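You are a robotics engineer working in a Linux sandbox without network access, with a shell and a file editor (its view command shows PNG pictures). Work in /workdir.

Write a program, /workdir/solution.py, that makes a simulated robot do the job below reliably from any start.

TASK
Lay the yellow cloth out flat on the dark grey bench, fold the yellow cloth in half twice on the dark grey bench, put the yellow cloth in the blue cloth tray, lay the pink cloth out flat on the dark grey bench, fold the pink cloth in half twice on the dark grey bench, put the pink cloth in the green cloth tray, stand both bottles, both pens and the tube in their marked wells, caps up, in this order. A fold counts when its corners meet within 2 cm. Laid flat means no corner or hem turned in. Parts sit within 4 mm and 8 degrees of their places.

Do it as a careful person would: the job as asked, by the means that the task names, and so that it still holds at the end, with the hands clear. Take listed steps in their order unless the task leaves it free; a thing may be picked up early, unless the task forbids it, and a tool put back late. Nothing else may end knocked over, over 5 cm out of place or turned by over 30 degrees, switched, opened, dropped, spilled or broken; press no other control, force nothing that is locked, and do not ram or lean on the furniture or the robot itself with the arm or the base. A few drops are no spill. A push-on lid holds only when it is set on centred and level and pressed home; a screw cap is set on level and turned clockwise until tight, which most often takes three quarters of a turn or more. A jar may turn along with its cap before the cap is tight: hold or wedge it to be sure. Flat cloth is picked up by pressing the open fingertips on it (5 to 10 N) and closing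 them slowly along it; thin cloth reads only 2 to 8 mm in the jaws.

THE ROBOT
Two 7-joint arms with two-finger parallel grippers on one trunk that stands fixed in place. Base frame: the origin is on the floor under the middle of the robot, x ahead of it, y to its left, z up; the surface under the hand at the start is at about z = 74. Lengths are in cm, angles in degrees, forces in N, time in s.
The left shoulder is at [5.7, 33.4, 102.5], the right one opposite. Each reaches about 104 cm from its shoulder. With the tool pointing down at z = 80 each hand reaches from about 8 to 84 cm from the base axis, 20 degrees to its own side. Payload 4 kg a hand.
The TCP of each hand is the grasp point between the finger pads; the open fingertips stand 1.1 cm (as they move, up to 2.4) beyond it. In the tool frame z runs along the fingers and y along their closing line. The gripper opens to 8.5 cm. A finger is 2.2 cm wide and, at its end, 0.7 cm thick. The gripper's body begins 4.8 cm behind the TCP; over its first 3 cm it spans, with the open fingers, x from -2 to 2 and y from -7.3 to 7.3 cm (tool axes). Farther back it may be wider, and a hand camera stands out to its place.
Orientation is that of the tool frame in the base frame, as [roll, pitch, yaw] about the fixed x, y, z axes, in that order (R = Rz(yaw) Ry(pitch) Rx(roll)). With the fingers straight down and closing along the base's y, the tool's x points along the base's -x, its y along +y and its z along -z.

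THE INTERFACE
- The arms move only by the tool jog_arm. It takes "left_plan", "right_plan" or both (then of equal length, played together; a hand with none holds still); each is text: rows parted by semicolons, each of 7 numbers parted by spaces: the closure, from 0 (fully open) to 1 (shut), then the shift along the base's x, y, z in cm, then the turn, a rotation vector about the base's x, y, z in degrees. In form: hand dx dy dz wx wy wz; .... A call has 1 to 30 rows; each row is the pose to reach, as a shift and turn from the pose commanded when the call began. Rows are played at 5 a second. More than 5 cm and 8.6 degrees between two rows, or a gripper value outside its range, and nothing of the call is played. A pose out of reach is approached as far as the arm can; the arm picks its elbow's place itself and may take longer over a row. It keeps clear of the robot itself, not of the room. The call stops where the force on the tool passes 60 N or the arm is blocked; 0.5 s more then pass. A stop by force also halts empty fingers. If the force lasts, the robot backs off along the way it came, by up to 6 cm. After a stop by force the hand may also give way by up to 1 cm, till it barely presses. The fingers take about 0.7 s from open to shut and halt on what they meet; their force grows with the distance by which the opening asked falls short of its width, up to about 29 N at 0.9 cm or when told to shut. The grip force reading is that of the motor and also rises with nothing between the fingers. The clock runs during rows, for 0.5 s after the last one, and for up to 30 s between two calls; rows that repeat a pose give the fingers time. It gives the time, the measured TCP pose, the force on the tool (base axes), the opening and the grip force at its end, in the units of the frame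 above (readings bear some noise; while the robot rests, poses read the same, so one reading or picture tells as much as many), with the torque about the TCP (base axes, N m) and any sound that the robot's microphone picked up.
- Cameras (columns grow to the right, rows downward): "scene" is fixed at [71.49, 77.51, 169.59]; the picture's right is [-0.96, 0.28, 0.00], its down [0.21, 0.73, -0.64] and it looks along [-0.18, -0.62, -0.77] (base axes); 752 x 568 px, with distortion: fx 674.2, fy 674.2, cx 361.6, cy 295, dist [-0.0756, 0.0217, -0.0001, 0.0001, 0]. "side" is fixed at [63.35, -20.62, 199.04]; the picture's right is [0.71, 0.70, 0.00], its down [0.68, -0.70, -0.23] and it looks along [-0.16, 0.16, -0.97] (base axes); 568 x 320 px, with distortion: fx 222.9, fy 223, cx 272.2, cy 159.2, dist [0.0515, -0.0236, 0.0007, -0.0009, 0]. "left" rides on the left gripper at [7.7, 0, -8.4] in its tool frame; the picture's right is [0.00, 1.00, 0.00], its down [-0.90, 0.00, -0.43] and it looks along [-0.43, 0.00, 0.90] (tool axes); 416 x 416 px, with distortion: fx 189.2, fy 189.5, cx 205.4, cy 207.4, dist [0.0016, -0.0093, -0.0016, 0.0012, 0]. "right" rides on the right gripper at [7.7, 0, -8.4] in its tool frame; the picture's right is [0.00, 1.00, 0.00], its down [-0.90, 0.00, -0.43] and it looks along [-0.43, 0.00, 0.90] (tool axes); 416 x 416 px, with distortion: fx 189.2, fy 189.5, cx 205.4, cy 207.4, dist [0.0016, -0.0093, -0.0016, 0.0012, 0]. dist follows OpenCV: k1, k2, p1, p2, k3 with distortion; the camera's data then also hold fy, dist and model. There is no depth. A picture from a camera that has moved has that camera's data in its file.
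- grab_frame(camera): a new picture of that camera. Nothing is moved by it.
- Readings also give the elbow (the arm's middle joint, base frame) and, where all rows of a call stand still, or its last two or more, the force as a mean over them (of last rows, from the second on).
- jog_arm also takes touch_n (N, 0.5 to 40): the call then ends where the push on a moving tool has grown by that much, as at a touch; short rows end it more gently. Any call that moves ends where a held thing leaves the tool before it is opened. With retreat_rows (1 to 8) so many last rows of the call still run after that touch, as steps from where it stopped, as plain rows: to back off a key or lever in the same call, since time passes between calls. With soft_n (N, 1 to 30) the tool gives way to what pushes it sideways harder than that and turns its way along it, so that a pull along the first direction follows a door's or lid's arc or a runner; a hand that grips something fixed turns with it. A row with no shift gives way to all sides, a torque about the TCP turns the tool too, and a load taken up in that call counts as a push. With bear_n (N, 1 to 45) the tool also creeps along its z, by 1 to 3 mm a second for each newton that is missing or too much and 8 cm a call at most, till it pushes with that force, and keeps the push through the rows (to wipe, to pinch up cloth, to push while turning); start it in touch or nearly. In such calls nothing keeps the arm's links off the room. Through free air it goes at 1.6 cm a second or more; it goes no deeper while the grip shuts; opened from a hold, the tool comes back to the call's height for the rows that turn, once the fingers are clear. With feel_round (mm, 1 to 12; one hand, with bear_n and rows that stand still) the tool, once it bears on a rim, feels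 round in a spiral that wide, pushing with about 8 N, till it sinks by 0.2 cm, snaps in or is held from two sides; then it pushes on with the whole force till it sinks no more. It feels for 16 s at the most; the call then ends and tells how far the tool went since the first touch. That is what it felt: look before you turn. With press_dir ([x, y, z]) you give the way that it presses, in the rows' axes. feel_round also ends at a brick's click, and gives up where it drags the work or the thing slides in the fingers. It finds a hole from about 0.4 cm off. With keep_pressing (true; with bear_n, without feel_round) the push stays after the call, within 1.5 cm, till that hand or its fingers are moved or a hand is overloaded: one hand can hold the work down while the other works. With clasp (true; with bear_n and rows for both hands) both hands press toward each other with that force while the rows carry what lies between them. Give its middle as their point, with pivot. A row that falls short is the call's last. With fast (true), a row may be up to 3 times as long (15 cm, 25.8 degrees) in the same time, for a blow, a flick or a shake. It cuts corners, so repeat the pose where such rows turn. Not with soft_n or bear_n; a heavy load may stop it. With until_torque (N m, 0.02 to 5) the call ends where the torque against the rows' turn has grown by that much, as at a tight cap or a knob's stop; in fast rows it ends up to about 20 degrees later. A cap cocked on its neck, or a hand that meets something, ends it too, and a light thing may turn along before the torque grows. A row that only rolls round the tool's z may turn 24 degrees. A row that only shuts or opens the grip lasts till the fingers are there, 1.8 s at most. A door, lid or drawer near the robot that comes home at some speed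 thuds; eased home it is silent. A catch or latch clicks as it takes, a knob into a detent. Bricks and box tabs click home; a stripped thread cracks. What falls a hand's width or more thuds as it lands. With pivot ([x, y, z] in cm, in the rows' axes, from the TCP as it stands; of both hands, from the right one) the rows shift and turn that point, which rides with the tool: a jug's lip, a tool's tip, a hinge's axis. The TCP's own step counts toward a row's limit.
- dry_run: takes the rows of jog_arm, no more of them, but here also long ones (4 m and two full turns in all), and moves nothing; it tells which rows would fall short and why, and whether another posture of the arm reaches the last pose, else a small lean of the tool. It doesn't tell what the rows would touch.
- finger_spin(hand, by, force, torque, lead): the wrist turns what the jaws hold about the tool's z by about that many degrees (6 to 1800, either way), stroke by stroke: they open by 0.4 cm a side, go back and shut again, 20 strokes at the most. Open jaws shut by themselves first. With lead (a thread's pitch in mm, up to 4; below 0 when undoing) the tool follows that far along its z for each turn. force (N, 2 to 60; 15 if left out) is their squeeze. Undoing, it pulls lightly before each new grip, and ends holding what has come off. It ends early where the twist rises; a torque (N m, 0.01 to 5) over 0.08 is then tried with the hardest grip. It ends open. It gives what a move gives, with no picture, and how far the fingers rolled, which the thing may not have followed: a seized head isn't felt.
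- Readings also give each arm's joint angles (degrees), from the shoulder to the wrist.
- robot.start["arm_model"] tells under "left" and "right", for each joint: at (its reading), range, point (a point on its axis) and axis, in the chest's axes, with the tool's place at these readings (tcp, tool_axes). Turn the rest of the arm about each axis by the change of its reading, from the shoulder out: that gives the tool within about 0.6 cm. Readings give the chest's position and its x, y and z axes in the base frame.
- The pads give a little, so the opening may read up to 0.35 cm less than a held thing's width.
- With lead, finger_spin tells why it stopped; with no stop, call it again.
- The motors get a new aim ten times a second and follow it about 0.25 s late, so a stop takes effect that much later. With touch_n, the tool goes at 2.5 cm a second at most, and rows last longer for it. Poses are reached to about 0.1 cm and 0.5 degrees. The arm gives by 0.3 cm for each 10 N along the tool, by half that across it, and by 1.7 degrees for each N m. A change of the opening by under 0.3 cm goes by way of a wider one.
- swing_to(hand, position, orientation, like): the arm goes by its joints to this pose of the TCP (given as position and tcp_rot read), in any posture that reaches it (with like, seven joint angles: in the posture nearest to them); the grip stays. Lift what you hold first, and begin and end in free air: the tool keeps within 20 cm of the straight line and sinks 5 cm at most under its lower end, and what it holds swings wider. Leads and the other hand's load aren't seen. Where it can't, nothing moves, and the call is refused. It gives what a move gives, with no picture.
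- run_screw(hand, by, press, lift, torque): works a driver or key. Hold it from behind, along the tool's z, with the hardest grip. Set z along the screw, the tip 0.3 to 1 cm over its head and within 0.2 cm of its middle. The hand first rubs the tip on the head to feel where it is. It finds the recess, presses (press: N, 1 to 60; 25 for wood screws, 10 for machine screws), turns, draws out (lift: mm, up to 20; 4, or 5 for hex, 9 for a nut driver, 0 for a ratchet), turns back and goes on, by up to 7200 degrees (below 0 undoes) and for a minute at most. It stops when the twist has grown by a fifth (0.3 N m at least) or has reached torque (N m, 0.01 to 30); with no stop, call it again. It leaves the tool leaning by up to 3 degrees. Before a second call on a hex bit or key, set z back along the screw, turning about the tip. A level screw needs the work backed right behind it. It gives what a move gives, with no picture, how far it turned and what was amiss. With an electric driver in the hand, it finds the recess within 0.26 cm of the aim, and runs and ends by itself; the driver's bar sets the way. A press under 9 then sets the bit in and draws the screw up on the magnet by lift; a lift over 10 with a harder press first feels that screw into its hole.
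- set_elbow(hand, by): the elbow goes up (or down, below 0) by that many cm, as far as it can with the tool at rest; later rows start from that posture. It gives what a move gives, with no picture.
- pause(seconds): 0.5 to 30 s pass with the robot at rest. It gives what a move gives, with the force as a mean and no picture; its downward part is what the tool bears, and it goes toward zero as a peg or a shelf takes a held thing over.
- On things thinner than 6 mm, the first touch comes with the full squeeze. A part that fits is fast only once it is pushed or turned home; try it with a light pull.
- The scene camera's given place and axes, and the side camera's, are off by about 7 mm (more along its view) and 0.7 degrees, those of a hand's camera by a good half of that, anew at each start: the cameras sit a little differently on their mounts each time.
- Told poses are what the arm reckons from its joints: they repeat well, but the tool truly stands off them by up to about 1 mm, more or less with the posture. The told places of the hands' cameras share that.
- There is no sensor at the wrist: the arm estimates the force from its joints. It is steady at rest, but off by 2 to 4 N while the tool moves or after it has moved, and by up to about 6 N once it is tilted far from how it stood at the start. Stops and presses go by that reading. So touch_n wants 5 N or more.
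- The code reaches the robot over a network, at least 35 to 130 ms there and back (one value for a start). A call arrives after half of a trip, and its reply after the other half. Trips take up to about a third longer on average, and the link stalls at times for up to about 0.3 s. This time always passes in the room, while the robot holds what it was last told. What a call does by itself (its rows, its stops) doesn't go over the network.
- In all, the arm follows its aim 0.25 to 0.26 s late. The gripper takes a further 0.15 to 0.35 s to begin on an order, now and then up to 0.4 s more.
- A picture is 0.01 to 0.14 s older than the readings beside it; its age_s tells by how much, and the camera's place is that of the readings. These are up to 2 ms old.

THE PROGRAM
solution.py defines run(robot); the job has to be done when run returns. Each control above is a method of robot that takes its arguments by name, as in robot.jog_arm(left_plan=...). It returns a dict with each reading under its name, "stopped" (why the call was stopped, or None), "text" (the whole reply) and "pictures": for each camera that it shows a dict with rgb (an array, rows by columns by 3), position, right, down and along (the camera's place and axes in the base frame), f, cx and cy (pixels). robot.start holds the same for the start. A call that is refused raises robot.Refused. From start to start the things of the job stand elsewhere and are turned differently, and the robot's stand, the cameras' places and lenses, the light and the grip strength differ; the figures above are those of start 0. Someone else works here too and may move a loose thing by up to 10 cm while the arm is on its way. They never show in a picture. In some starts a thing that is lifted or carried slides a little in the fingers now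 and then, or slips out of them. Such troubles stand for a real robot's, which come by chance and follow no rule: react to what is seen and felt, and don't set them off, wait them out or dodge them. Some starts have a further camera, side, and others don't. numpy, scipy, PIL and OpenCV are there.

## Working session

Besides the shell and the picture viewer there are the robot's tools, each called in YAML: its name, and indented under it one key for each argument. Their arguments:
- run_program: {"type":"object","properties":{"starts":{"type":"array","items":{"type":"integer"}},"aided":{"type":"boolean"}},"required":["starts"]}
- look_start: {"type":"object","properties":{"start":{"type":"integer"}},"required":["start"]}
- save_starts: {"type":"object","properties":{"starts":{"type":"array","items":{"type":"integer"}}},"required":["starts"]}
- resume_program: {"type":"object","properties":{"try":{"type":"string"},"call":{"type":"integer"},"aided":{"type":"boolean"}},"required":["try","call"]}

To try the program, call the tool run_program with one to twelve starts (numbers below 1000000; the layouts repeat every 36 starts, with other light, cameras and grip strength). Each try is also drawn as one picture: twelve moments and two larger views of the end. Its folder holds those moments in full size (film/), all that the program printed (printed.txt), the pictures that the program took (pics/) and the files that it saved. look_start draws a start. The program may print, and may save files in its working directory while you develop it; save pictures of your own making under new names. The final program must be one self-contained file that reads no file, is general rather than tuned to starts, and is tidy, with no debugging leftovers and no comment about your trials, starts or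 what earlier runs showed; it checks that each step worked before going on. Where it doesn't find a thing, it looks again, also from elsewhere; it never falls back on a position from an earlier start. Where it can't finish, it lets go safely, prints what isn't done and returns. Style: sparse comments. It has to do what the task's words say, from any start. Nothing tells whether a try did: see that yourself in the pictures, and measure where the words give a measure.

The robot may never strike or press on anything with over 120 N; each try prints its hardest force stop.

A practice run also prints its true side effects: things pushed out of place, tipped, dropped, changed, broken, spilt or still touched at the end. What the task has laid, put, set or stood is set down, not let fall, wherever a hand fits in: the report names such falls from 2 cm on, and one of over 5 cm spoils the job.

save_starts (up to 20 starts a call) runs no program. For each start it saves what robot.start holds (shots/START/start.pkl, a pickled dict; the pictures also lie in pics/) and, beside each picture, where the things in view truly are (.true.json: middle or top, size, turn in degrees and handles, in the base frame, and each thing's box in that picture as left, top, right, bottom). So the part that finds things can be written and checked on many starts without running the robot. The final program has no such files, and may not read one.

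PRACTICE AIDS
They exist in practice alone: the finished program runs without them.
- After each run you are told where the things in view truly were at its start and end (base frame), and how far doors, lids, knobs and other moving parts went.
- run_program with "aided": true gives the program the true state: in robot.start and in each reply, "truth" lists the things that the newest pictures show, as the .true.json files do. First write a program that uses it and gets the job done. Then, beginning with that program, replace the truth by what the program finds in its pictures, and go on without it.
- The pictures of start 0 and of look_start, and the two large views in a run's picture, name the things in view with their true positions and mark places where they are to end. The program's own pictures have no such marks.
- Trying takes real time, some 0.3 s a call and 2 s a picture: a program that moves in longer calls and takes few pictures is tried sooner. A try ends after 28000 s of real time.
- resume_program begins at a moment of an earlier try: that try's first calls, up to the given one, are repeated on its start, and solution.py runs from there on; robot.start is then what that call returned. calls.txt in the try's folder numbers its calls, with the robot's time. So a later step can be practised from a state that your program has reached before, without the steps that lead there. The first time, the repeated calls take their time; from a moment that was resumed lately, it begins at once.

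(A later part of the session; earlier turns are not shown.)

run_program:
  starts: [132,133,134,135,136,137,138,139,140,141,142,143]
  aided: true

```text
start 132: the program ran to its end; ended at 1302 s after 516 calls; force stops 0; side effects: yellow cloth is still touched; picture: runs/062_start132/film.png
truly, at the start (base frame, cm): yellow cloth middle [68.3, 7.6, 75.7], its own corners [[59.4, 11.2, 74.1], [59.6, 4.0, 74.1], [77.8, 7.0, 74.1], [71.7, 15.4, 74.3]], 32% lying open; dark grey bench top [63.8, -3.0, 74.0], turned -90.0 degrees; blue cloth tray top [64.3, -34.5, 74.4], turned -90.0 degrees; pink cloth middle [68.0, -10.9, 75.8], its own corners [[60.6, -16.5, 74.1], [66.8, -12.9, 74.1], [77.4, -17.7, 74.2], [67.8, -13.3, 74.6]], 30% lying open; green cloth tray top [41.8, -34.5, 74.4], turned -90.0 degrees; kit block middle [66.3, 28.2, 75.5], turned -100.0 degrees; alcohol bottle middle [49.3, 13.4, 78.7], turned 172.0 degrees; cleaner bottle middle [48.6, 36.8, 78.7], turned 24.0 degrees; swab tube middle [67.4, 41.8, 78.1], turned 85.0 degrees; flux pen middle [53.1, 26.5, 74.8], turned -32.0 degrees; oil pen middle [40.8, 19.2, 74.8], turned 31.0 degrees; green cloth tray middle [41.8, -34.5, 75.2], turned -90.0 degrees; blue cloth tray middle [64.3, -34.5, 75.2], turned -90.0 degrees; black plug middle [55.4, 56.3, 74.6], turned -90.0 degrees; black test lead middle [42.1, 59.5, 74.3]
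truly, at the end (base frame, cm): yellow cloth middle [54.9, -7.0, 74.5], its own corners [[48.1, -22.2, 75.4], [68.2, -16.9, 74.1], [63.6, 9.0, 74.1], [45.1, 2.5, 75.7]], 77% lying open; dark grey bench top [63.8, -3.0, 74.0], turned -90.0 degrees; blue cloth tray top [64.3, -34.5, 74.4], turned -90.0 degrees; pink cloth middle [84.8, -9.8, 75.6], its own corners [[79.6, -13.3, 74.1], [87.4, -1.8, 74.1], [86.3, -17.5, 74.1], [83.2, -18.4, 75.2]], 24% lying open; green cloth tray top [41.8, -34.5, 74.4], turned -90.0 degrees; kit block middle [66.3, 28.2, 75.5], turned -100.0 degrees; alcohol bottle middle [44.8, 28.4, 78.7], turned 172.0 degrees; cleaner bottle middle [48.6, 36.8, 78.7], turned 24.0 degrees; swab tube middle [67.4, 41.8, 78.1], turned 85.0 degrees; flux pen middle [53.1, 26.5, 74.8], turned -32.0 degrees; oil pen middle [38.9, 21.0, 74.8], turned 30.0 degrees; green cloth tray middle [41.8, -34.5, 75.2], turned -90.0 degrees; blue cloth tray middle [64.3, -34.5, 75.2], turned -90.0 degrees
TIME UP ['the yellow cloth']

start 133: the program ran to its end; ended at 1305 s after 564 calls; force stops 0; side effects: pink cloth is still touched; picture: runs/062_start133/film.png
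truly, at the start (base frame, cm): yellow cloth middle [65.1, 6.2, 75.7], its own corners [[57.2, 9.5, 74.1], [55.6, 2.9, 76.1], [74.4, 4.2, 74.1], [68.0, 14.1, 74.2]], 31% lying open; dark grey bench top [58.8, -3.0, 74.0], turned -90.0 degrees; blue cloth tray top [59.3, -34.5, 74.4], turned -90.0 degrees; pink cloth middle [59.4, -13.1, 75.7], its own corners [[51.6, -18.3, 74.1], [58.4, -14.7, 74.1], [67.8, -20.1, 74.1], [58.3, -17.4, 75.6]], 28% lying open; green cloth tray top [36.8, -34.5, 74.4], turned -90.0 degrees; kit block middle [55.3, 25.6, 75.5], turned -158.0 degrees; alcohol bottle middle [33.4, 14.5, 78.7], turned 103.0 degrees; cleaner bottle middle [50.0, 4.8, 78.7], turned 102.0 degrees; swab tube middle [34.4, 41.2, 78.1], turned -24.0 degrees; flux pen middle [40.8, 28.2, 74.8], turned 7.0 degrees; oil pen middle [34.5, 24.5, 74.8], turned 5.0 degrees; blue cloth tray middle [59.3, -34.5, 75.2], turned -90.0 degrees; green cloth tray middle [36.8, -34.5, 75.2], turned -90.0 degrees
truly, at the end (base frame, cm): yellow cloth middle [59.3, -33.9, 74.8], its own corners [[53.1, -27.8, 75.2], [52.7, -27.9, 74.5], [53.0, -27.7, 74.6], [52.7, -27.4, 74.7]], 26% lying open; dark grey bench top [58.8, -3.0, 74.0], turned -90.0 degrees; blue cloth tray top [59.3, -34.5, 74.4], turned -90.0 degrees; pink cloth middle [68.0, -7.2, 92.0], its own corners [[69.1, -21.8, 80.7], [69.7, 3.8, 79.9], [66.8, 7.4, 98.8], [66.4, -19.6, 99.1]], 13% lying open; green cloth tray top [36.8, -34.5, 74.4], turned -90.0 degrees; kit block middle [55.3, 25.6, 75.5], turned -158.0 degrees; alcohol bottle middle [47.1, 35.9, 78.7], turned 103.0 degrees; cleaner bottle middle [69.4, 19.4, 78.7], turned 102.0 degrees; swab tube middle [34.4, 41.2, 78.1], turned -24.0 degrees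; flux pen middle [40.8, 28.2, 74.8], turned 7.0 degrees; oil pen middle [34.5, 24.5, 74.8], turned 5.0 degrees; blue cloth tray middle [59.3, -34.5, 75.2], turned -90.0 degrees; tissue box middle [88.3, -27.0, 76.7], turned -91.0 degrees; finger cot box middle [88.8, -42.0, 77.5], turned -90.0 degrees; green cloth tray middle [36.8, -34.5, 75.2], turned -90.0 degrees
TIME UP ['the pink cloth']

start 134: the program ran to its end; ended at 878 s after 387 calls; force stops 0; side effects: none; picture: runs/062_start134/film.png
truly, at the start (base frame, cm): yellow cloth middle [65.6, 5.2, 75.7], its own corners [[56.8, 8.5, 74.1], [59.7, 0.4, 74.1], [74.4, 3.9, 74.1], [68.3, 13.7, 74.5]], 32% lying open; dark grey bench top [58.8, -3.0, 74.0], turned -90.0 degrees; blue cloth tray top [59.3, -34.5, 74.4], turned -90.0 degrees; pink cloth middle [65.8, -12.2, 75.8], its own corners [[55.8, -14.9, 74.1], [63.9, -13.6, 74.1], [78.6, -17.4, 74.1], [63.5, -16.2, 76.1]], 30% lying open; green cloth tray top [36.8, -34.5, 74.4], turned -90.0 degrees; kit block middle [68.2, 32.7, 75.5], turned 110.0 degrees; alcohol bottle middle [33.9, 4.2, 78.7], turned -151.0 degrees; cleaner bottle middle [49.5, 40.2, 78.7], turned -64.0 degrees; swab tube middle [31.0, 15.4, 78.1], turned -52.0 degrees; flux pen middle [43.0, 29.1, 74.8], turned 34.0 degrees; oil pen middle [34.3, 25.7, 74.8], turned -15.0 degrees; blue cloth tray middle [59.3, -34.5, 75.2], turned -90.0 degrees; green cloth tray middle [36.8, -34.5, 75.2], turned -90.0 degrees
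truly, at the end (base frame, cm): yellow cloth middle [58.7, -33.9, 74.8], its own corners [[52.4, -27.1, 74.7], [52.5, -27.6, 75.6], [51.9, -28.0, 74.5], [52.4, -27.4, 74.5]], 27% lying open; dark grey bench top [58.8, -3.0, 74.0], turned -90.0 degrees; blue cloth tray top [59.3, -34.5, 74.4], turned -90.0 degrees; pink cloth middle [37.2, -33.9, 74.8], its own corners [[43.5, -27.1, 74.6], [43.1, -27.2, 75.0], [43.5, -27.3, 75.3], [43.5, -27.9, 74.5]], 26% lying open; green cloth tray top [36.8, -34.5, 74.4], turned -90.0 degrees; kit block middle [68.2, 32.7, 75.5], turned 110.0 degrees; alcohol bottle middle [67.5, 26.8, 79.2], turned -151.0 degrees; cleaner bottle middle [65.8, 31.9, 79.2], turned -64.0 degrees; swab tube middle [63.9, 37.1, 78.6], turned -52.0 degrees; flux pen middle [71.4, 31.0, 80.7], turned -81.0 degrees; oil pen middle [69.4, 36.3, 80.7], turned -37.0 degrees; green cloth tray middle [36.8, -34.5, 75.2], turned -90.0 degrees; blue cloth tray middle [59.3, -34.5, 75.2], turned -90.0 degrees; black plug middle [50.4, 56.3, 74.6], turned -90.0 degrees; black test lead middle [37.1, 59.5, 74.3]; black plug middle [50.4, 62.7, 74.6], turned -90.0 degrees

start 135: the program ran to its end; ended at 712 s after 341 calls; force stops 1, the hardest at 60 N; side effects: none; picture: runs/062_start135/film.png
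truly, at the start (base frame, cm): yellow cloth middle [72.8, 0.4, 75.7], its own corners [[63.9, 1.6, 74.1], [65.7, -4.6, 74.3], [79.8, -0.4, 74.1], [73.2, 9.1, 74.1]], 33% lying open; dark grey bench top [63.8, -8.0, 74.0], turned -90.0 degrees; blue cloth tray top [64.3, -39.5, 74.4], turned -90.0 degrees; pink cloth middle [66.3, -18.5, 75.7], its own corners [[57.7, -22.6, 74.1], [64.7, -20.4, 74.1], [76.1, -24.1, 74.1], [66.6, -22.5, 75.1]], 29% lying open; green cloth tray top [41.8, -39.5, 74.4], turned -90.0 degrees; kit block middle [56.0, 25.2, 75.5], turned -105.0 degrees; alcohol bottle middle [52.2, 11.5, 78.7], turned 141.0 degrees; cleaner bottle middle [37.5, 7.1, 78.7], turned -80.0 degrees; swab tube middle [38.1, 32.2, 78.1], turned 142.0 degrees; flux pen middle [42.5, 24.6, 74.8], turned -1.0 degrees; oil pen middle [32.5, 20.6, 74.8], turned 6.0 degrees; green cloth tray middle [41.8, -39.5, 75.2], turned -90.0 degrees; blue cloth tray middle [64.3, -39.5, 75.2], turned -90.0 degrees
truly, at the end (base frame, cm): yellow cloth middle [63.6, -38.8, 74.8], its own corners [[57.2, -31.7, 74.8], [56.9, -32.8, 75.5], [57.1, -32.7, 74.5], [57.8, -32.2, 74.7]], 27% lying open; dark grey bench top [63.8, -8.0, 74.0], turned -90.0 degrees; blue cloth tray top [64.3, -39.5, 74.4], turned -90.0 degrees; pink cloth middle [42.0, -39.0, 74.8], its own corners [[48.6, -32.5, 74.6], [48.0, -32.0, 74.7], [48.1, -32.3, 75.0], [48.7, -33.0, 74.5]], 27% lying open; green cloth tray top [41.8, -39.5, 74.4], turned -90.0 degrees; kit block middle [56.0, 25.1, 75.5], turned -105.0 degrees; alcohol bottle middle [59.9, 29.6, 79.2], turned 141.0 degrees; cleaner bottle middle [58.5, 24.2, 79.2], turned -85.0 degrees; swab tube middle [57.2, 18.9, 78.6], turned 142.0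 degrees; flux pen middle [54.2, 28.4, 80.7], turned -68.0 degrees; oil pen middle [52.8, 22.9, 80.7], turned 39.0 degrees; green cloth tray middle [41.8, -39.5, 75.2], turned -90.0 degrees; black test lead middle [42.1, 54.5, 74.3]; black plug middle [55.4, 51.3, 74.6], turned -90.0 degrees; blue cloth tray middle [64.3, -39.5, 75.2], turned -90.0 degrees; black plug middle [55.4, 57.7, 74.6], turned -90.0 degrees

start 136: the program ran to its end; ended at 1225 s after 494 calls; force stops 0; side effects: pink cloth is still touched; picture: runs/062_start136/film.png
truly, at the start (base frame, cm): yellow cloth middle [67.6, 15.3, 76.2], its own corners [[59.2, 19.2, 74.1], [61.9, 9.7, 74.1], [77.2, 15.1, 74.1], [66.8, 22.1, 76.4]], 27% lying open; dark grey bench top [63.8, 7.0, 74.0], turned -90.0 degrees; blue cloth tray top [64.3, -24.5, 74.4], turned -90.0 degrees; pink cloth middle [63.7, -1.0, 75.8], its own corners [[54.5, -5.0, 74.1], [60.9, -1.2, 74.1], [75.4, -7.6, 74.1], [62.6, -4.9, 76.7]], 30% lying open; green cloth tray top [41.8, -24.5, 74.4], turned -90.0 degrees; kit block middle [69.5, 35.3, 75.5], turned -90.0 degrees; alcohol bottle middle [56.1, 50.7, 78.7], turned -33.0 degrees; cleaner bottle middle [39.4, 29.1, 78.7], turned -154.0 degrees; swab tube middle [57.9, 35.1, 78.1], turned -162.0 degrees; flux pen middle [41.0, 39.4, 74.8], turned 1.0 degrees; oil pen middle [47.7, 27.1, 74.8], turned -10.0 degrees; green cloth tray middle [41.8, -24.5, 75.2], turned -90.0 degrees; blue cloth tray middle [64.3, -24.5, 75.2], turned -90.0 degrees
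truly, at the end (base frame, cm): yellow cloth middle [64.2, -23.9, 74.8], its own corners [[70.3, -17.3, 75.0], [70.5, -17.2, 74.7], [71.0, -17.4, 74.7], [70.8, -17.7, 74.5]], 28% lying open; dark grey bench top [63.8, 7.0, 74.0], turned -90.0 degrees; blue cloth tray top [64.3, -24.5, 74.4], turned -90.0 degrees; pink cloth middle [41.5, 2.0, 74.3], its own corners [[27.5, -8.8, 74.5], [50.7, -14.1, 74.1], [57.5, 12.1, 74.1], [30.9, 17.6, 75.0]], 92% lying open; green cloth tray top [41.8, -24.5, 74.4], turned -90.0 degrees; kit block middle [69.5, 35.3, 75.5], turned -90.0 degrees; alcohol bottle middle [56.1, 50.7, 78.7], turned -33.0 degrees; cleaner bottle middle [39.4, 29.1, 78.7], turned -154.0 degrees; swab tube middle [57.9, 35.1, 78.1], turned -162.0 degrees; flux pen middle [41.0, 39.4, 74.8], turned 1.0 degrees; oil pen middle [49.0, 32.0, 74.8], turned 170.0 degrees; green cloth tray middle [41.8, -24.5, 75.2], turned -90.0 degrees; blue cloth tray middle [64.3, -24.5, 75.2], turned -90.0 degrees
TIME UP ['the pink cloth']

start 137: the program ran to its end; ended at 1278 s after 508 calls; force stops 0; side effects: pink cloth is still touched; picture: runs/062_start137/film.png
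truly, at the start (base frame, cm): yellow cloth middle [73.0, 18.4, 75.8], its own corners [[64.5, 23.2, 74.1], [67.2, 13.7, 74.2], [79.7, 17.1, 74.1], [75.3, 26.6, 74.3]], 32% lying open; dark grey bench top [68.8, 7.0, 74.0], turned -90.0 degrees; blue cloth tray top [69.3, -24.5, 74.4], turned -90.0 degrees; pink cloth middle [69.1, -3.3, 75.8], its own corners [[59.3, -6.3, 74.1], [66.7, -3.5, 74.1], [81.8, -9.8, 74.1], [67.9, -5.4, 76.1]], 31% lying open; green cloth tray top [46.8, -24.5, 74.4], turned -90.0 degrees; kit block middle [72.7, 40.1, 75.5], turned -119.0 degrees; alcohol bottle middle [40.2, 50.1, 78.7], turned -50.0 degrees; cleaner bottle middle [58.6, 38.4, 78.7], turned -172.0 degrees; swab tube middle [58.2, 30.7, 78.1], turned 19.0 degrees; flux pen middle [48.3, 43.4, 74.8], turned 13.0 degrees; oil pen middle [40.4, 29.1, 74.8], turned -32.0 degrees; green cloth tray middle [46.8, -24.5, 75.2], turned -90.0 degrees; black plug middle [60.4, 66.3, 74.6], turned -90.0 degrees; black test lead middle [47.1, 69.5, 74.3]; blue cloth tray middle [69.3, -24.5, 75.2], turned -90.0 degrees
truly, at the end (base frame, cm): yellow cloth middle [68.8, -24.0, 74.8], its own corners [[74.8, -17.2, 74.7], [74.9, -17.2, 75.2], [75.1, -17.4, 75.3], [74.5, -17.6, 74.5]], 26% lying open; dark grey bench top [68.8, 7.0, 74.0], turned -90.0 degrees; blue cloth tray top [69.3, -24.5, 74.4], turned -90.0 degrees; pink cloth middle [52.7, 3.1, 74.4], its own corners [[42.7, 17.4, 74.1], [40.9, -10.2, 74.1], [64.4, -11.3, 74.1], [64.0, 16.3, 74.3]], 84% lying open; green cloth tray top [46.8, -24.5, 74.4], turned -90.0 degrees; kit block middle [72.7, 40.1, 75.5], turned -119.0 degrees; alcohol bottle middle [40.2, 50.1, 78.7], turned -50.0 degrees; cleaner bottle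 middle [58.6, 38.4, 78.7], turned -172.0 degrees; swab tube middle [58.2, 30.7, 78.1], turned 19.0 degrees; flux pen middle [48.3, 43.4, 74.8], turned 13.0 degrees; oil pen middle [38.9, 31.7, 74.8], turned -32.0 degrees; green cloth tray middle [46.8, -24.5, 75.2], turned -90.0 degrees; blue cloth tray middle [69.3, -24.5, 75.2], turned -90.0 degrees
TIME UP ['the pink cloth']

start 138: the program ran to its end; ended at 1224 s after 502 calls; force stops 0; side effects: pink cloth is still touched; picture: runs/062_start138/film.png
truly, at the start (base frame, cm): yellow cloth middle [49.6, 6.7, 75.8], its own corners [[40.7, 9.8, 74.1], [44.0, 1.8, 74.6], [58.8, 5.6, 74.1], [53.0, 15.0, 74.7]], 32% lying open; dark grey bench top [53.8, -3.0, 74.0], turned -90.0 degrees; blue cloth tray top [54.3, -34.5, 74.4], turned -90.0 degrees; pink cloth middle [62.5, -10.6, 75.6], its own corners [[54.1, -15.2, 74.1], [60.9, -12.6, 74.1], [69.5, -19.3, 74.1], [60.9, -14.0, 74.6]], 31% lying open; green cloth tray top [31.8, -34.5, 74.4], turned -90.0 degrees; kit block middle [61.5, 25.7, 75.5], turned 133.0 degrees; alcohol bottle middle [44.2, 42.6, 78.7], turned 176.0 degrees; cleaner bottle middle [32.6, 15.5, 78.7], turned 98.0 degrees; swab tube middle [41.0, 26.2, 78.1], turned -32.0 degrees; flux pen middle [34.0, 25.6, 74.8], turned 2.0 degrees; oil pen middle [27.6, 33.7, 74.8], turned 18.0 degrees; blue cloth tray middle [54.3, -34.5, 75.2], turned -90.0 degrees; green cloth tray middle [31.8, -34.5, 75.2], turned -90.0 degrees; tissue box middle [83.3, -27.0, 76.7], turned -91.0 degrees; black plug middle [45.4, 56.3, 74.6], turned -90.0 degrees
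truly, at the end (base frame, cm): yellow cloth middle [53.9, -34.0, 74.8], its own corners [[47.2, -27.4, 74.6], [47.7, -27.4, 74.8], [47.6, -27.9, 75.0], [47.1, -28.2, 74.5]], 27% lying open; dark grey bench top [53.8, -3.0, 74.0], turned -90.0 degrees; blue cloth tray top [54.3, -34.5, 74.4], turned -90.0 degrees; pink cloth middle [67.3, -7.2, 92.5], its own corners [[67.2, -18.7, 78.0], [64.2, -19.4, 98.9], [66.1, 4.1, 97.4], [66.1, 6.1, 82.7]], 14% lying open; green cloth tray top [31.8, -34.5, 74.4], turned -90.0 degrees; kit block middle [61.5, 25.7, 75.5], turned 133.0 degrees; alcohol bottle middle [44.2, 42.6, 78.7], turned 176.0 degrees; cleaner bottle middle [32.6, 15.5, 78.7], turned 98.0 degrees; swab tube middle [41.0, 26.2, 78.1], turned -32.0 degrees; flux pen middle [34.0, 25.6, 74.8], turned 2.0 degrees; oil pen middle [27.6, 33.7, 74.8], turned 18.0 degrees; tissue box middle [83.3, -27.0, 76.7], turned -91.0 degrees; blue cloth tray middle [54.3, -34.5, 75.2], turned -90.0 degrees; finger cot box middle [83.8, -42.0, 77.5], turned -90.0 degrees
TIME UP ['the pink cloth']

start 139: the program ran to its end; ended at 1252 s after 480 calls; force stops 0; side effects: yellow cloth is still touched; picture: runs/062_start139/film.png
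truly, at the start (base frame, cm): yellow cloth middle [70.8, 1.3, 76.2], its own corners [[62.2, 4.2, 74.1], [61.1, -2.6, 75.2], [79.3, 0.6, 74.1], [70.5, 9.1, 74.7]], 30% lying open; dark grey bench top [63.8, -8.0, 74.0], turned -90.0 degrees; blue cloth tray top [64.3, -39.5, 74.4], turned -90.0 degrees; pink cloth middle [63.4, -16.7, 75.6], its own corners [[54.3, -20.1, 74.1], [61.3, -19.3, 74.1], [72.9, -25.3, 74.1], [62.2, -19.8, 75.9]], 33% lying open; green cloth tray top [41.8, -39.5, 74.4], turned -90.0 degrees; kit block middle [62.2, 24.4, 75.5], turned -117.0 degrees; alcohol bottle middle [34.0, 10.4, 78.7], turned -134.0 degrees; cleaner bottle middle [35.3, 36.8, 78.7], turned 35.0 degrees; swab tube middle [50.1, 33.2, 78.1], turned -18.0 degrees; flux pen middle [42.9, 24.4, 74.8], turned -17.0 degrees; oil pen middle [48.8, 21.4, 74.8], turned 7.0 degrees; green cloth tray middle [41.8, -39.5, 75.2], turned -90.0 degrees; blue cloth tray middle [64.3, -39.5, 75.2], turned -90.0 degrees; black plug middle [55.4, 51.3, 74.6], turned -90.0 degrees
truly, at the end (base frame, cm): yellow cloth middle [51.4, -10.6, 74.3], its own corners [[57.8, 1.6, 74.2], [57.2, -22.5, 74.3], [57.3, -23.8, 74.3], [57.2, 2.7, 74.1]], 47% lying open; dark grey bench top [63.8, -8.0, 74.0], turned -90.0 degrees; blue cloth tray top [64.3, -39.5, 74.4], turned -90.0 degrees; pink cloth middle [84.4, -17.0, 76.2], its own corners [[81.6, -15.4, 74.1], [86.3, -25.7, 74.1], [84.4, -18.8, 74.1], [83.1, -21.3, 74.4]], 20% lying open; green cloth tray top [41.8, -39.5, 74.4], turned -90.0 degrees; kit block middle [62.2, 24.4, 75.5], turned -117.0 degrees; alcohol bottle middle [34.0, 10.4, 78.7], turned -134.0 degrees; cleaner bottle middle [35.3, 36.8, 78.7], turned 35.0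 degrees; swab tube middle [50.1, 33.2, 78.1], turned -18.0 degrees; flux pen middle [42.9, 24.4, 74.8], turned -17.0 degrees; oil pen middle [48.8, 21.4, 74.8], turned 7.0 degrees; green cloth tray middle [41.8, -39.5, 75.2], turned -90.0 degrees; blue cloth tray middle [64.3, -39.5, 75.2], turned -90.0 degrees; tissue box middle [93.3, -32.0, 76.7], turned -91.0 degrees
TIME UP ['the yellow cloth']

start 140: the program ran to its end; ended at 1232 s after 514 calls; force stops 0; side effects: none; picture: runs/062_start140/film.png
truly, at the start (base frame, cm): yellow cloth middle [58.4, 5.9, 75.9], its own corners [[49.2, 8.4, 74.1], [52.1, 0.6, 74.1], [65.8, 5.9, 74.3], [59.0, 13.5, 74.6]], 31% lying open; dark grey bench top [53.8, -3.0, 74.0], turned -90.0 degrees; blue cloth tray top [54.3, -34.5, 74.4], turned -90.0 degrees; pink cloth middle [60.3, -13.0, 75.8], its own corners [[52.0, -18.8, 74.1], [58.8, -15.1, 74.1], [72.8, -15.5, 74.1], [58.9, -14.9, 76.3]], 30% lying open; green cloth tray top [31.8, -34.5, 74.4], turned -90.0 degrees; kit block middle [50.9, 32.0, 75.5], turned -90.0 degrees; alcohol bottle middle [40.6, 6.7, 78.7], turned 111.0 degrees; cleaner bottle middle [28.6, 6.1, 78.7], turned -37.0 degrees; swab tube middle [31.4, 41.8, 78.1], turned -25.0 degrees; flux pen middle [21.2, 20.5, 74.8], turned 1.0 degrees; oil pen middle [26.3, 30.7, 74.8], turned 13.0 degrees; blue cloth tray middle [54.3, -34.5, 75.2], turned -90.0 degrees; green cloth tray middle [31.8, -34.5, 75.2], turned -90.0 degrees; tissue box middle [83.3, -27.0, 76.7], turned -91.0 degrees
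truly, at the end (base frame, cm): yellow cloth middle [54.7, -33.9, 74.8], its own corners [[60.8, -27.4, 74.7], [61.3, -28.1, 74.5], [61.0, -27.3, 75.0], [60.9, -27.1, 74.9]], 27% lying open; dark grey bench top [53.8, -3.0, 74.0], turned -90.0 degrees; blue cloth tray top [54.3, -34.5, 74.4], turned -90.0 degrees; pink cloth middle [52.5, -5.7, 74.5], its own corners [[59.1, 0.9, 74.6], [58.8, 1.0, 74.2], [59.0, 0.8, 74.1], [56.2, -4.3, 74.1]], 26% lying open; green cloth tray top [31.8, -34.5, 74.4], turned -90.0 degrees; kit block middle [50.9, 32.0, 75.5], turned -90.0 degrees; alcohol bottle middle [41.0, 17.9, 78.7], turned 110.0 degrees; cleaner bottle middle [32.0, 18.0, 78.7], turned -37.0 degrees; swab tube middle [31.4, 41.8, 78.1], turned -25.0 degrees; flux pen middle [36.4, 30.2, 74.8], turned 0.0 degrees; oil pen middle [26.3, 30.7, 74.8], turned 13.0 degrees; green cloth tray middle [31.8, -34.5, 75.2], turned -90.0 degrees; blue cloth tray middle [54.3, -34.5, 75.2], turned -90.0 degrees
TIME UP ['the pink cloth']

start 141: the program ran to its end; ended at 1408 s after 570 calls; force stops 0; side effects: yellow cloth is still touched; picture: runs/062_start141/film.png
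truly, at the start (base frame, cm): yellow cloth middle [58.2, 10.4, 75.6], its own corners [[48.5, 13.5, 74.1], [52.7, 4.3, 74.1], [66.7, 10.2, 74.1], [61.1, 19.4, 74.1]], 33% lying open; dark grey bench top [58.8, 2.0, 74.0], turned -90.0 degrees; blue cloth tray top [59.3, -29.5, 74.4], turned -90.0 degrees; pink cloth middle [56.6, -5.0, 75.6], its own corners [[47.9, -9.6, 74.1], [55.5, -7.0, 74.1], [66.6, -10.5, 74.1], [57.4, -8.8, 74.7]], 29% lying open; green cloth tray top [36.8, -29.5, 74.4], turned -90.0 degrees; kit block middle [66.2, 33.3, 75.5], turned -104.0 degrees; alcohol bottle middle [46.9, 33.9, 78.7], turned 32.0 degrees; cleaner bottle middle [45.0, 11.5, 78.7], turned -179.0 degrees; swab tube middle [31.4, 40.4, 78.1], turned -140.0 degrees; flux pen middle [43.6, 21.7, 74.8], turned -7.0 degrees; oil pen middle [28.9, 29.4, 74.8], turned -32.0 degrees; green cloth tray middle [36.8, -29.5, 75.2], turned -90.0 degrees; blue cloth tray middle [59.3, -29.5, 75.2], turned -90.0 degrees
truly, at the end (base frame, cm): yellow cloth middle [55.3, 2.2, 75.0], its own corners [[62.2, 3.0, 74.1], [48.2, 7.7, 76.2], [57.3, -12.2, 74.1], [47.5, -4.9, 74.2]], 38% lying open; dark grey bench top [58.8, 2.0, 74.0], turned -90.0 degrees; blue cloth tray top [59.3, -29.5, 74.4], turned -90.0 degrees; pink cloth middle [81.1, -8.6, 75.8], its own corners [[76.9, -8.9, 74.1], [85.4, -1.6, 74.1], [77.4, -15.6, 75.6], [78.0, -15.8, 74.1]], 26% lying open; green cloth tray top [36.8, -29.5, 74.4], turned -90.0 degrees; kit block middle [66.2, 33.3, 75.5], turned -104.0 degrees; alcohol bottle middle [46.9, 33.9, 78.7], turned 32.0 degrees; cleaner bottle middle [35.8, 21.0, 78.7], turned -180.0 degrees; swab tube middle [31.4, 40.4, 78.1], turned -140.0 degrees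; flux pen middle [38.6, 34.4, 74.8], turned -7.0 degrees; oil pen middle [28.9, 29.4, 74.8], turned -32.0 degrees; green cloth tray middle [36.8, -29.5, 75.2], turned -90.0 degrees; blue cloth tray middle [59.3, -29.5, 75.2], turned -90.0 degrees; tissue box middle [88.3, -22.0, 76.7], turned -91.0 degrees
TIME UP ['the yellow cloth']

start 142: the program ran to its end; ended at 1042 s after 378 calls; force stops 0; side effects: yellow cloth is still touched; picture: runs/062_start142/film.png
truly, at the start (base frame, cm): yellow cloth middle [59.2, 10.5, 75.8], its own corners [[50.9, 12.9, 74.1], [49.5, 6.3, 75.8], [67.9, 9.1, 74.1], [59.7, 18.7, 74.1]], 31% lying open; dark grey bench top [53.8, -3.0, 74.0], turned -90.0 degrees; blue cloth tray top [54.3, -34.5, 74.4], turned -90.0 degrees; pink cloth middle [62.3, -13.7, 75.8], its own corners [[54.3, -17.3, 74.1], [61.4, -15.0, 74.1], [69.0, -23.2, 74.1], [58.8, -17.5, 76.3]], 29% lying open; green cloth tray top [31.8, -34.5, 74.4], turned -90.0 degrees; kit block middle [44.7, 44.8, 75.5], turned -94.0 degrees; alcohol bottle middle [41.7, 19.7, 78.7], turned 107.0 degrees; cleaner bottle middle [41.5, 29.5, 78.7], turned -179.0 degrees; swab tube middle [30.1, 15.4, 78.1], turned 115.0 degrees; flux pen middle [32.1, 30.8, 74.8], turned 11.0 degrees; oil pen middle [23.2, 23.3, 74.8], turned -6.0 degrees; blue cloth tray middle [54.3, -34.5, 75.2], turned -90.0 degrees; green cloth tray middle [31.8, -34.5, 75.2], turned -90.0 degrees; tissue box middle [83.3, -27.0, 76.7], turned -91.0 degrees
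truly, at the end (base frame, cm): yellow cloth middle [47.9, -5.1, 83.6], its own corners [[55.3, -8.6, 79.7], [53.5, -2.2, 79.5], [54.2, -5.7, 76.7], [54.3, -7.6, 77.3]], 9% lying open; dark grey bench top [53.8, -3.0, 74.0], turned -90.0 degrees; blue cloth tray top [54.3, -34.5, 74.4], turned -90.0 degrees; pink cloth middle [81.3, -12.4, 76.1], its own corners [[74.2, -8.3, 74.1], [74.4, -13.4, 74.1], [82.4, -22.5, 74.1], [79.3, -17.3, 74.1]], 22% lying open; green cloth tray top [31.8, -34.5, 74.4], turned -90.0 degrees; kit block middle [44.7, 44.8, 75.5], turned -94.0 degrees; alcohol bottle middle [41.7, 19.7, 78.7], turned 107.0 degrees; cleaner bottle middle [41.5, 29.5, 78.7], turned -179.0 degrees; swab tube middle [30.1, 15.4, 78.1], turned 115.0 degrees; flux pen middle [32.1, 30.8, 74.8], turned 11.0 degrees; oil pen middle [23.2, 23.3, 74.8], turned -6.0 degrees; blue cloth tray middle [54.3, -34.5, 75.2], turned -90.0 degrees; green cloth tray middle [31.8, -34.5, 75.2], turned -90.0 degrees; tissue box middle [83.3, -27.0, 76.7], turned -91.0 degrees
TIME UP ['the yellow cloth']

start 143: the program ran to its end; ended at 1245 s after 492 calls; force stops 0; side effects: pink cloth is still touched; picture: runs/062_start143/film.png
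truly, at the start (base frame, cm): yellow cloth middle [62.7, 15.7, 75.9], its own corners [[54.1, 18.5, 74.1], [53.3, 11.7, 75.1], [70.8, 14.4, 74.1], [62.9, 23.7, 74.2]], 32% lying open; dark grey bench top [58.8, 7.0, 74.0], turned -90.0 degrees; blue cloth tray top [59.3, -24.5, 74.4], turned -90.0 degrees; pink cloth middle [55.5, -2.8, 75.7], its own corners [[46.2, -5.2, 74.1], [53.9, -3.6, 74.1], [65.4, -9.6, 74.1], [55.4, -5.0, 75.0]], 29% lying open; green cloth tray top [36.8, -24.5, 74.4], turned -90.0 degrees; kit block middle [55.4, 38.0, 75.5], turned -107.0 degrees; alcohol bottle middle [47.1, 22.6, 78.7], turned 15.0 degrees; cleaner bottle middle [40.0, 51.4, 78.7], turned -171.0 degrees; swab tube middle [44.0, 32.3, 78.1], turned -110.0 degrees; flux pen middle [35.6, 35.6, 74.8], turned 4.0 degrees; oil pen middle [25.8, 35.9, 74.8], turned 0.0 degrees; green cloth tray middle [36.8, -24.5, 75.2], turned -90.0 degrees; blue cloth tray middle [59.3, -24.5, 75.2], turned -90.0 degrees; black plug middle [50.4, 66.3, 74.6], turned -90.0 degrees
truly, at the end (base frame, cm): yellow cloth middle [58.7, -24.1, 74.8], its own corners [[51.8, -18.4, 74.5], [53.2, -18.1, 75.1], [52.4, -17.3, 74.7], [52.0, -17.6, 74.5]], 27% lying open; dark grey bench top [58.8, 7.0, 74.0], turned -90.0 degrees; blue cloth tray top [59.3, -24.5, 74.4], turned -90.0 degrees; pink cloth middle [36.5, -23.8, 74.9], its own corners [[43.1, -17.1, 74.7], [42.9, -17.4, 74.9], [43.2, -17.9, 74.5], [42.8, -17.2, 74.5]], 27% lying open; green cloth tray top [36.8, -24.5, 74.4], turned -90.0 degrees; kit block middle [55.4, 38.0, 75.5], turned -107.0 degrees; alcohol bottle middle [42.8, 41.3, 78.7], turned 15.0 degrees; cleaner bottle middle [40.0, 51.4, 78.7], turned -171.0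 degrees; swab tube middle [44.0, 32.3, 78.1], turned -110.0 degrees; flux pen middle [35.6, 35.6, 74.8], turned 4.0 degrees; oil pen middle [25.8, 35.9, 74.8], turned 0.0 degrees; green cloth tray middle [36.8, -24.5, 75.2], turned -90.0 degrees; blue cloth tray middle [59.3, -24.5, 75.2], turned -90.0 degrees; black plug middle [50.4, 66.3, 74.6], turned -90.0 degrees; black test lead middle [37.1, 69.5, 74.3]
TIME UP ['the pink cloth']
```

```bash
cd /workdir; python3 dev/r2.py 062; python3 dev/f6.py 062; for d in runs/062_start*; do echo $d $(grep -h -E "^(GATHER|TENT|UNDO)" $d/log.txt | tr '\n' ';'); done
```

```text
runs/062_start132 204 PARK@37 166 PARK@48 
  DONE the @48 t=95
    224 >pp- 314 >fp+ 611 >fp+ 537 >pp 317 >pf- 390 >ff+ 543 >fp- 675 >ffW+ 721 c2:0.2 c3:1.7^ c1:1.6^ c0:0.0 @200EAR caught 729 >ffW- 730F c2:0.1 c3:0.2^ c1:1.6^ c0:0.0 @237EAR caught 734F c2:0.2 c3:0.2^ c1:1.0^ c0:0.0 >ffW+ 737 c3:0.5^ c0:0.2 c2:0.5 c1:0.1^ 
   @281 FOLD1/1 lean28 368(h0.6,1.1) 
   @297 FOLD2/1 261 >fp- 611 >ffW+ 735F c3:0.1 c2:1.5^ c0:0.2 c1:0.0 @371EAR caught 730 c3:0.1 c2:0.8^ c0:0.5 c1:0.0 
   @390 FOLD1/1 lean28 369(h0.5,0.2) 
   @406 FOLD2/1 lean28 200(q3.0) 192(q7.3) >fp- 226 >pf- 362 >pp+ 592 >ff END@516
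runs/062_start133 188 PARK@37 158 PARK@51 
  DONE the @51 t=117
    223 >pf+ 357 >fp- 381 >ff+ 565 >ffW- 498 >ffW+ 714 c1:2.4^ c2:0.3 c0:0.0 c3:0.3 @146EAR caught 732F c1:0.8^ c2:0.5 c0:0.0 c3:0.3 
   @165 FOLD1/1 lean28 362(h0.5,6.3) 
   @180 FOLD2/1 lean28 207(q5.5) 246 >fp- 430 >pf+ 617 >ffW- 730 >ffW+ 716 >ffW- 736F c0:0.6 c1:1.2^ c3:0.3^ c2:0.6 @311EAR caught 746F c0:0.6 c1:0.8^ c3:0.4^ c2:0.4 
   @334 FOLD1/1 lean28 368(h0.7,0.1) 
   @350 FOLD2/1 lean28 188(q3.3) NOSE@370 178(q0.6) STOWED@382 
  DONE yellow @382 t=864
    154 >fetch 209 >pp+ 380 >pf- 681 >ffW+ 727 >ffW- 721 >ffW+ 726 c1:0.1 c0:0.7 c2:0.2 c3:0.4 >ffW- 678 >ffW+ 726 c2:0.1^ c1:1.2 c3:0.3^ c0:0.2 @531EAR missed >ffW+X 597 >ff END@564
runs/062_start134 198 PARK@25 175 PARK@40 
  DONE the @40 t=107
    229 >pf+ 512 >fp- 561 >ff+ 736 >ffW- 748F c1:0.1^ c2:0.1 c0:0.4^ c3:0.2 
   @123 FOLD1/1 lean28 376(h0.5,0.6) 
   @138 FOLD2/1 lean28 192(q1.5) NOSE@158 182(q1.0) STOWED@170 
  DONE yellow @170 t=408
    178 >fetch 249 >pp+ 349 >pf- 460 >ffW+ 745F c1:0.3 c0:0.3 c2:0.3 c3:0.2 
   @238 FOLD1/1 lean28 382(h0.6,0.9) 
   @253 FOLD2/1 lean28 192(q1.7) NOSE@272 177(q0.8) STOWED@285 
  DONE pink @285 t=706
    
  DONE alcohol @305 t=742
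    
  DONE cleaner @321 t=764
    
  DONE flux @337 t=790
    
  DONE oil @369 t=850
    
  DONE swab @385 t=875
    END@387
runs/062_start135 202 PARK@26 182 PARK@38 
  DONE the @38 t=81
    230 >pp+ 347 >ff- 735F c1:0.2^ c2:0.1 c0:0.1 c3:0.3 
   @84 FOLD1/1 lean21 381(h1.5,1.2) 
   @100 FOLD2/1 lean28 196(q2.0) NOSE@121 183(q1.1) STOWED@134 
  DONE yellow @134 t=295
    189 >fetch 331 >fp- 370 >pf+ 642 >ffW- 739F c1:0.3 c0:0.1 c2:0.4 c3:0.0 
   @208 FOLD1/1 lean28 378(h0.4,0.1) 
   @223 FOLD2/1 lean28 197(q1.5) NOSE@243 177(q1.2) STOWED@255 
  DONE pink @255 t=567
    
  DONE alcohol @273 t=600
    
  DONE cleaner @289 t=624
    
  DONE flux @305 t=653
    
  DONE oil @323 t=686
    
  DONE swab @339 t=709
    END@341
runs/062_start136 199 PARK@25 141 PARK@37 
  DONE the @37 t=89
    188 >pp+ 343 >fp- 567 >ff+ 718 >ffW- 746F c1:0.1^ c2:0.1 c0:0.1 c3:0.1 
   @108 FOLD1/1 lean28 374(h0.2,0.1) 
   @124 FOLD2/1 lean28 193(q1.2) NOSE@147 183(q0.7) STOWED@160 
  DONE yellow @160 t=368
    146 >fetch 222 >pp- 232 >pf+ 192 >fp- 532 >pf+ 667 >ffW- 721 c2:0.7 c1:0.2 c3:1.2 c0:0.4 @273EAR caught 727 c2:0.6 c1:0.1 c3:3.5 c0:0.3 @292EAR missed >ffW-X 653 >ffW+ 736 >ffW- 743F c3:0.1^ c0:0.3 c2:0.6 c1:0.3 
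   @354 FOLD1/1 lean28 378(h0.5,0.1) 
   @369 FOLD2/1 lean28 205!(q5.7) 198(q5.7) 200 >pp+ 263 >pf- 558 >pf- 442 >ff+ 655 >ffW- END@494
runs/062_start137 209 PARK@26 161 PARK@40 
  DONE the @40 t=103
    229 >pp- 292 >fp+ 542 >fp- 713 >ffW+ 713 >ffW+ 697 >ffW+ 690 >ffW- 739 >ffW+ 735F c0:0.3 c1:1.5^ c3:0.4 c2:0.0 @184EAR caught 747F c0:0.4 c1:0.8^ c3:0.5 c2:0.0 
   @204 FOLD1/1 lean28 377(h0.6,0.2) 
   @220 FOLD2/1 lean28 193(q1.5) 183 >fetch 185 >fp 195 >fp- 369 >fp+ 555 >ff- 691 >ffW+ 751F c1:0.4 c0:0.4 c2:0.4 c3:0.2^ 
   @367 FOLD1/1 lean28 375(h0.8,0.1) 
   @383 FOLD2/1 lean28 190(q1.9) NOSE@403 192(q0.6) STOWED@416 
  DONE yellow @416 t=1035
    162 >fetch 194 >pp+ 232 >pf- 399 >pf+ 497 >ffW- 747F c0:0.5 c1:0.1 c3:0.1 c2:0.0 
   @502 FOLD1/1 END@508
runs/062_start138 213 PARK@14 231 PARK@25 
  DONE the @25 t=64
    228 >pf- 232 >pp+ 414 >pf- 429 >ff+ 511 >ffW- 696 >ffW+ 730F c2:0.2 c3:0.2 c1:1.1^ c0:0.0 @134EAR caught 740F c2:0.3 c3:0.3 c1:0.3^ c0:0.0 
   @153 FOLD1/1 lean28 376(h0.5,0.4) 
   @169 FOLD2/1 lean28 192(q1.6) NOSE@189 179(q1.0) STOWED@201 
  DONE yellow @201 t=476
    225 >pp+ 351 >ff- 735 >ffW+ 734F c1:0.3 c0:0.4 c2:0.1 c3:0.2 
   @267 FOLD1/1 lean28 374(h0.5,0.6) 
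   @282 FOLD2/1 lean28 194(q5.4) 177 >pf- 304 >pf+ 551 >ffW- 746F c1:0.2 c2:0.0 c0:0.4 c3:0.3 
   @373 FOLD1/1 lean28 375(h0.4,0.3) 
   @388 FOLD2/1 lean28 200(q6.4) 305 >fp+ 297 >fp- 499! 502 >fp- 516 >pp+ 686 >ff END@502
runs/062_start139 224 PARK@14 137 PARK@28 
  DONE the @28 t=84
    215 >pp+ 459 >pf- 572 >ffW+ 662 >ffW- 750F c0:0.2 c1:0.5^ c3:0.3 c2:0.4 
   @108 FOLD1/1 lean28 378(h0.6,0.5) 
   @123 FOLD2/1 lean21 220 318(h4.3,3.0) >fp- 430 >pp+ 347 >fp- 507 >pf+ 290 >pp+ 426 >pf- 674 >ffW+ 739F c2:0.5^ c1:0.1 c3:0.3^ c0:0.4 
   @284 FOLD1/1 lean28 377(h0.8,0.9) 
   @300 FOLD2/1 lean21 203(q3.6) 268 >fp+ 294 >fp- 355 >fp+ 298 >fp- 489 >fp+ 580 >ffW- 753F c3:0.2^ c2:0.4 c0:0.1 c1:0.8 
   @456 FOLD1/1 lean28 376(h0.1,1.3) 
   @472 FOLD2/1 END@480
runs/062_start140 205 PARK@50 141 PARK@62 
  DONE the @62 t=121
    221 >pf+ 479 >fp- 586 >ffW- 728F c3:0.3 c0:0.5 c2:0.3 c1:0.6^ 
   @123 FOLD1/1 lean28 363(h1.3,1.1) 
   @139 FOLD2/1 lean28 190(q2.0) NOSE@160 177(q1.1) STOWED@172 
  DONE yellow @172 t=399
    143 >fetch 169 >pp- 459 >pp+ 712 c3:0.9^ c0:0.4 c2:0.1 c1:2.3^ @229EAR caught 730F c3:1.0^ c0:0.3 c2:0.2 c1:2.1^ @248EAR missed >ffW+X 605 >ffW- 725 >ffW+ 734F c2:0.3 c1:0.5 c3:0.1 c0:0.1 
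   @308 FOLD1/1 lean28 372(h0.8,0.4) 
   @324 FOLD2/1 lean28 209(q5.8) 203 >fp 209 >fp+ 248 >pf- 307 >fp+ 672 >ffW- 721 >ffW+ 731F c1:0.3^ c2:0.6 c0:0.0 c3:0.1 
   @477 FOLD1/1 lean28 371(h0.6,0.8) 
   @495 FOLD2/1 lean28 189(q6.0) NOSE@514 END@514
runs/062_start141 206 PARK@37 183 PARK@48 
  DONE the @48 t=104
    245 >pf+ 248 >fp- 395 >fp+ 425 >pf- 622 >ffW+ 678 >ffW- 750F c0:0.1 c1:1.1^ c3:2.4^ c2:0.4 @167EAR caught 751F c0:0.2 c1:1.0^ c3:0.5 c2:0.3 @187EAR caught 754F c0:0.2 c1:0.4^ c3:0.5 c2:0.2 
   @210 FOLD1/1 lean28 385(h0.4,0.5) 
   @225 FOLD2/1 lean28 209(q4.3) 175 >fp- 306 >pf+ 706 >ffW- 746F c0:0.2 c3:0.3^ c1:1.4 c2:0.5 @318EAR missed >ffW-X 665 >ffW+ 759F c1:1.1^ c2:0.4 c0:0.1 c3:0.2 >ffW+X 589 >ffW- 757F c0:0.1 c3:0.1 c1:1.1 c2:0.5 >ffW-X 671 >ffW+ 757F c1:0.5^ c2:0.3 c0:0.2 c3:0.0 
   @431 FOLD1/1 lean28 361 331 >fp+ 690 >ffW- 752F c1:0.2^ c2:0.1 c0:0.2 c3:0.4^ 
   @504 FOLD1/1 lean28 368 
   @520 FOLD2/1 412 >pf+ 284 >fp END@570
runs/062_start142 200 PARK@14 150 PARK@26 
  DONE the @26 t=62
    220 >pp+ 597 >ffW- 741F c0:0.2 c1:0.2 c3:0.6 c2:0.4 
   @68 FOLD1/1 lean28 375(h1.1,0.3) 
   @83 FOLD2/1 lean28 201(q3.3) 345 >pp+ 555 >ffW- 739F c1:0.2 c0:0.1 c2:0.2 c3:0.4 
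   @160 FOLD1/1 lean28 375(h0.1,0.5) 
   @175 FOLD2/1 lean28 223 227 >pf+ 215 >pf- 223 >fp+ 321 >fp- 578 >ffW- 730 c2:0.0 c3:0.0 c1:2.5^ c0:0.1 @316EAR caught 742 >ffW+ 728F c2:0.3 c3:0.0 c1:0.1 c0:0.2 
   @351 FOLD1/1 lean28 374(h0.8,1.0) 
   @366 FOLD2/1 lean28 END@378
runs/062_start143 188 PARK@26 130 PARK@37 
  DONE the @37 t=92
    225 >pf+ 478 >ff- 733 >ffW- 724 >ffW- 686 >ffW- 610 >ffW- 687 >ffW+ 733F c1:0.9^ c2:1.1 c0:0.4 c3:0.0^ @180EAR missed >ffW-X 589 >ffW+ 743F c1:0.4^ c0:0.4 c2:0.1^ c3:0.5 
   @225 FOLD1/1 lean28 377(h0.4,0.9) 
   @241 FOLD2/1 212 >fp+ 390 >pf- 616 >ff+ 742F c1:0.7 c0:0.2 c2:0.1^ c3:0.6 
   @326 FOLD1/1 lean28 369(h0.4,1.1) 
   @341 FOLD2/1 lean28 192(q1.5) NOSE@361 185(q1.4) STOWED@373 
  DONE yellow @373 t=944
    132 >fetch 212 >pp- 214 >pp+ 429 >ff- 734F c0:0.0 c3:0.2 c1:0.3 c2:0.3 
   @442 FOLD1/1 lean28 374(h0.4,0.2) 
   @459 FOLD2/1 lean28 193(q1.4) NOSE@484 END@492
062_start132 #406  try 1 q 3.0 far 0     | ears 1:0.0/0.0 3:0.1/0.0 | f1 gaps 0.5 0.2 1T- z0.2 3b+ z0.1
062_start133 #180  try 1 q 5.5 far 2     | ears 1:0.8/1.0 3:0.3/0.1 | f1 gaps 0.5 6.3 1T+ z1.3 3T- z0.1
062_start133 #350  try 1 q 3.3 far 1 ACC | ears 1:0.8/1.3 3:0.4/0.6 | f1 gaps 0.7 0.1 1T- z1.4 3b+ z0.1
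062_start134 #138  try 1 q 1.5 far 2 ACC | ears 1:0.1/0.6 3:0.2/0.0 | f1 gaps 0.5 0.6 1T+ z0.9 3b- z0.1
062_start134 #253  try 1 q 1.7 far 3 ACC | ears 1:0.3/0.0 3:0.2/0.1 | f1 gaps 0.9 0.6 1b+ z0.2 3T- z0.3
062_start135 #100  try 1 q 2.0 far 0 ACC | ears 1:0.2/0.4 3:0.3/0.1 | f1 gaps 1.5 1.2 1T+ z0.7 3b- z0.1
062_start135 #223  try 1 q 1.5 far 3 ACC | ears 1:0.3/0.0 3:0.0/0.0 | f1 gaps 0.1 0.4 1b+ z0.1 3T- z0.2
062_start136 #124  try 1 q 1.2 far 3 ACC | ears 1:0.1/0.5 3:0.1/0.0 | f1 gaps 0.2 0.1 1b+ z0.1 3T- z0.3
062_start136 #369  try 1 q 5.7 far 1     | ears 1:0.3/0.0 3:0.1/0.5 | f1 gaps 0.1 0.5 1T- z0.2 3b+ z0.1
062_start137 #220  try 1 q 1.5 far 2     | ears 1:0.8/1.1 3:0.5/0.0 | f1 gaps 0.6 0.2 1b- z0.1 3T+ z0.1
062_start137 #383  try 1 q 1.9 far 3 ACC | ears 1:0.4/0.0 3:0.2/0.4 | f1 gaps 0.1 0.8 1b+ z0.5 3T- z0.6
062_start138 #169  try 1 q 1.6 far 3 ACC | ears 1:0.3/0.4 3:0.3/0.0 | f1 gaps 0.4 0.5 1b+ z0.1 3T- z0.2
062_start138 #282  try 1 q 5.4 far 3     | ears 1:0.3/0.0 3:0.2/0.0 | f1 gaps 0.6 0.5 1b+ z0.1 3T- z0.3
062_start138 #388  try 1 q 6.4 far 3     | ears 1:0.2/0.3 3:0.3/0.3 | f1 gaps 0.4 0.3 1b+ z0.1 3T- z0.5
062_start139 #123  try 1 q 9.4 far 1     | ears 1:0.5/0.5 3:0.3/0.0 | f1 gaps 0.6 0.5 1b- z0.1 3T+ z0.5
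062_start139 #300  try 1 q 3.6 far 0     | ears 1:0.1/0.0 3:0.3/0.4 | f1 gaps 0.9 0.8 1b- z0.1 3T+ z0.8
062_start140 #139  try 1 q 2.0 far 1 ACC | ears 1:0.6/0.8 3:0.3/0.0 | f1 gaps 1.1 1.3 1T- z1.1 3b+ z0.1
062_start140 #324  try 1 q 5.8 far 0     | ears 1:0.5/0.3 3:0.1/0.3 | f1 gaps 0.4 0.8 1b- z0.1 3T+ z0.5
062_start140 #495  try 1 q 6.0 far 3 ACC | ears 1:0.3/0.4 3:0.1/0.0 | f1 gaps 0.6 0.8 1b+ z0.1 3T- z0.5
062_start141 #225  try 1 q 4.3 far 2     | ears 1:0.4/0.4 3:0.5/0.0 | f1 gaps 0.4 0.5 1b- z0.1 3T+ z0.5
062_start142 #83   try 1 q 3.3 far 2     | ears 1:0.2/0.3 3:0.6/0.1 | f1 gaps 1.1 0.3 1b- z0.1 3T+ z0.4
062_start142 #175  try 1 q 11.2 far 1     | ears 1:0.2/0.0 3:0.4/0.0 | f1 gaps 0.5 0.1 1b+ z0.1 3T- z0.3
062_start143 #341  try 1 q 1.5 far 0 ACC | ears 1:0.7/0.0 3:0.6/0.0 | f1 gaps 1.1 0.4 1T+ z0.3 3b- z0.5
062_start143 #459  try 1 q 1.4 far 2 ACC | ears 1:0.3/0.0 3:0.2/0.0 | f1 gaps 0.4 0.2 1T+ z0.3 3b- z0.1
runs/062_start132 GATHER 0.53 0.24 ['right'];TENT 0.53 0.24;UNDO 0.53 0.24;GATHER 0.53 0.24 ['right'];TENT 0.53 0.36;
runs/062_start133 GATHER 0.24 0.4 ['left'];TENT 0.29 0.4;GATHER 0.44 0.33 [];
runs/062_start134 GATHER 0.35 0.32 [];GATHER 0.35 0.35 [];
runs/062_start135 GATHER 0.33 0.45 [];GATHER 0.33 0.57 [];
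runs/062_start136 GATHER 0.32 0.43 [];GATHER 0.32 0.25 ['right'];TENT 0.32 0.86;
runs/062_start137 GATHER 0.32 0.4 [];GATHER 0.29 0.36 [];
runs/062_start138 GATHER 0.39 0.36 [];GATHER 0.45 0.27 ['right'];TENT 0.45 0.39;GATHER 0.36 0.24 ['right'];TENT 0.36 0.36;
runs/062_start139 GATHER 0.44 1.36 [];GATHER 0.4 0.24 ['right'];TENT 0.4 0.4;GATHER 0.44 0.24 ['right'];
runs/062_start140 GATHER 0.34 0.61 [];GATHER 0.34 0.23 ['right'];TENT 0.3 0.42;GATHER 0.34 0.34 [];
runs/062_start141 GATHER 0.55 0.23 ['right'];TENT 0.55 0.35;GATHER 0.2 0.23 ['left', 'right'];UNDO 0.2 0.23;
runs/062_start142 GATHER 0.32 0.24 ['right'];TENT 0.32 0.36;GATHER 0.32 0.24 ['right'];TENT 0.32 0.28;GATHER 0.32 0.24 ['right'];TENT 0.32 0.36;
runs/062_start143 GATHER 0.23 0.3 ['left'];TENT 0.34 0.27;UNDO 0.34 0.27;GATHER 0.3 0.53 [];GATHER 0.27 0.53 ['left'];TENT 0.34 0.46;
```

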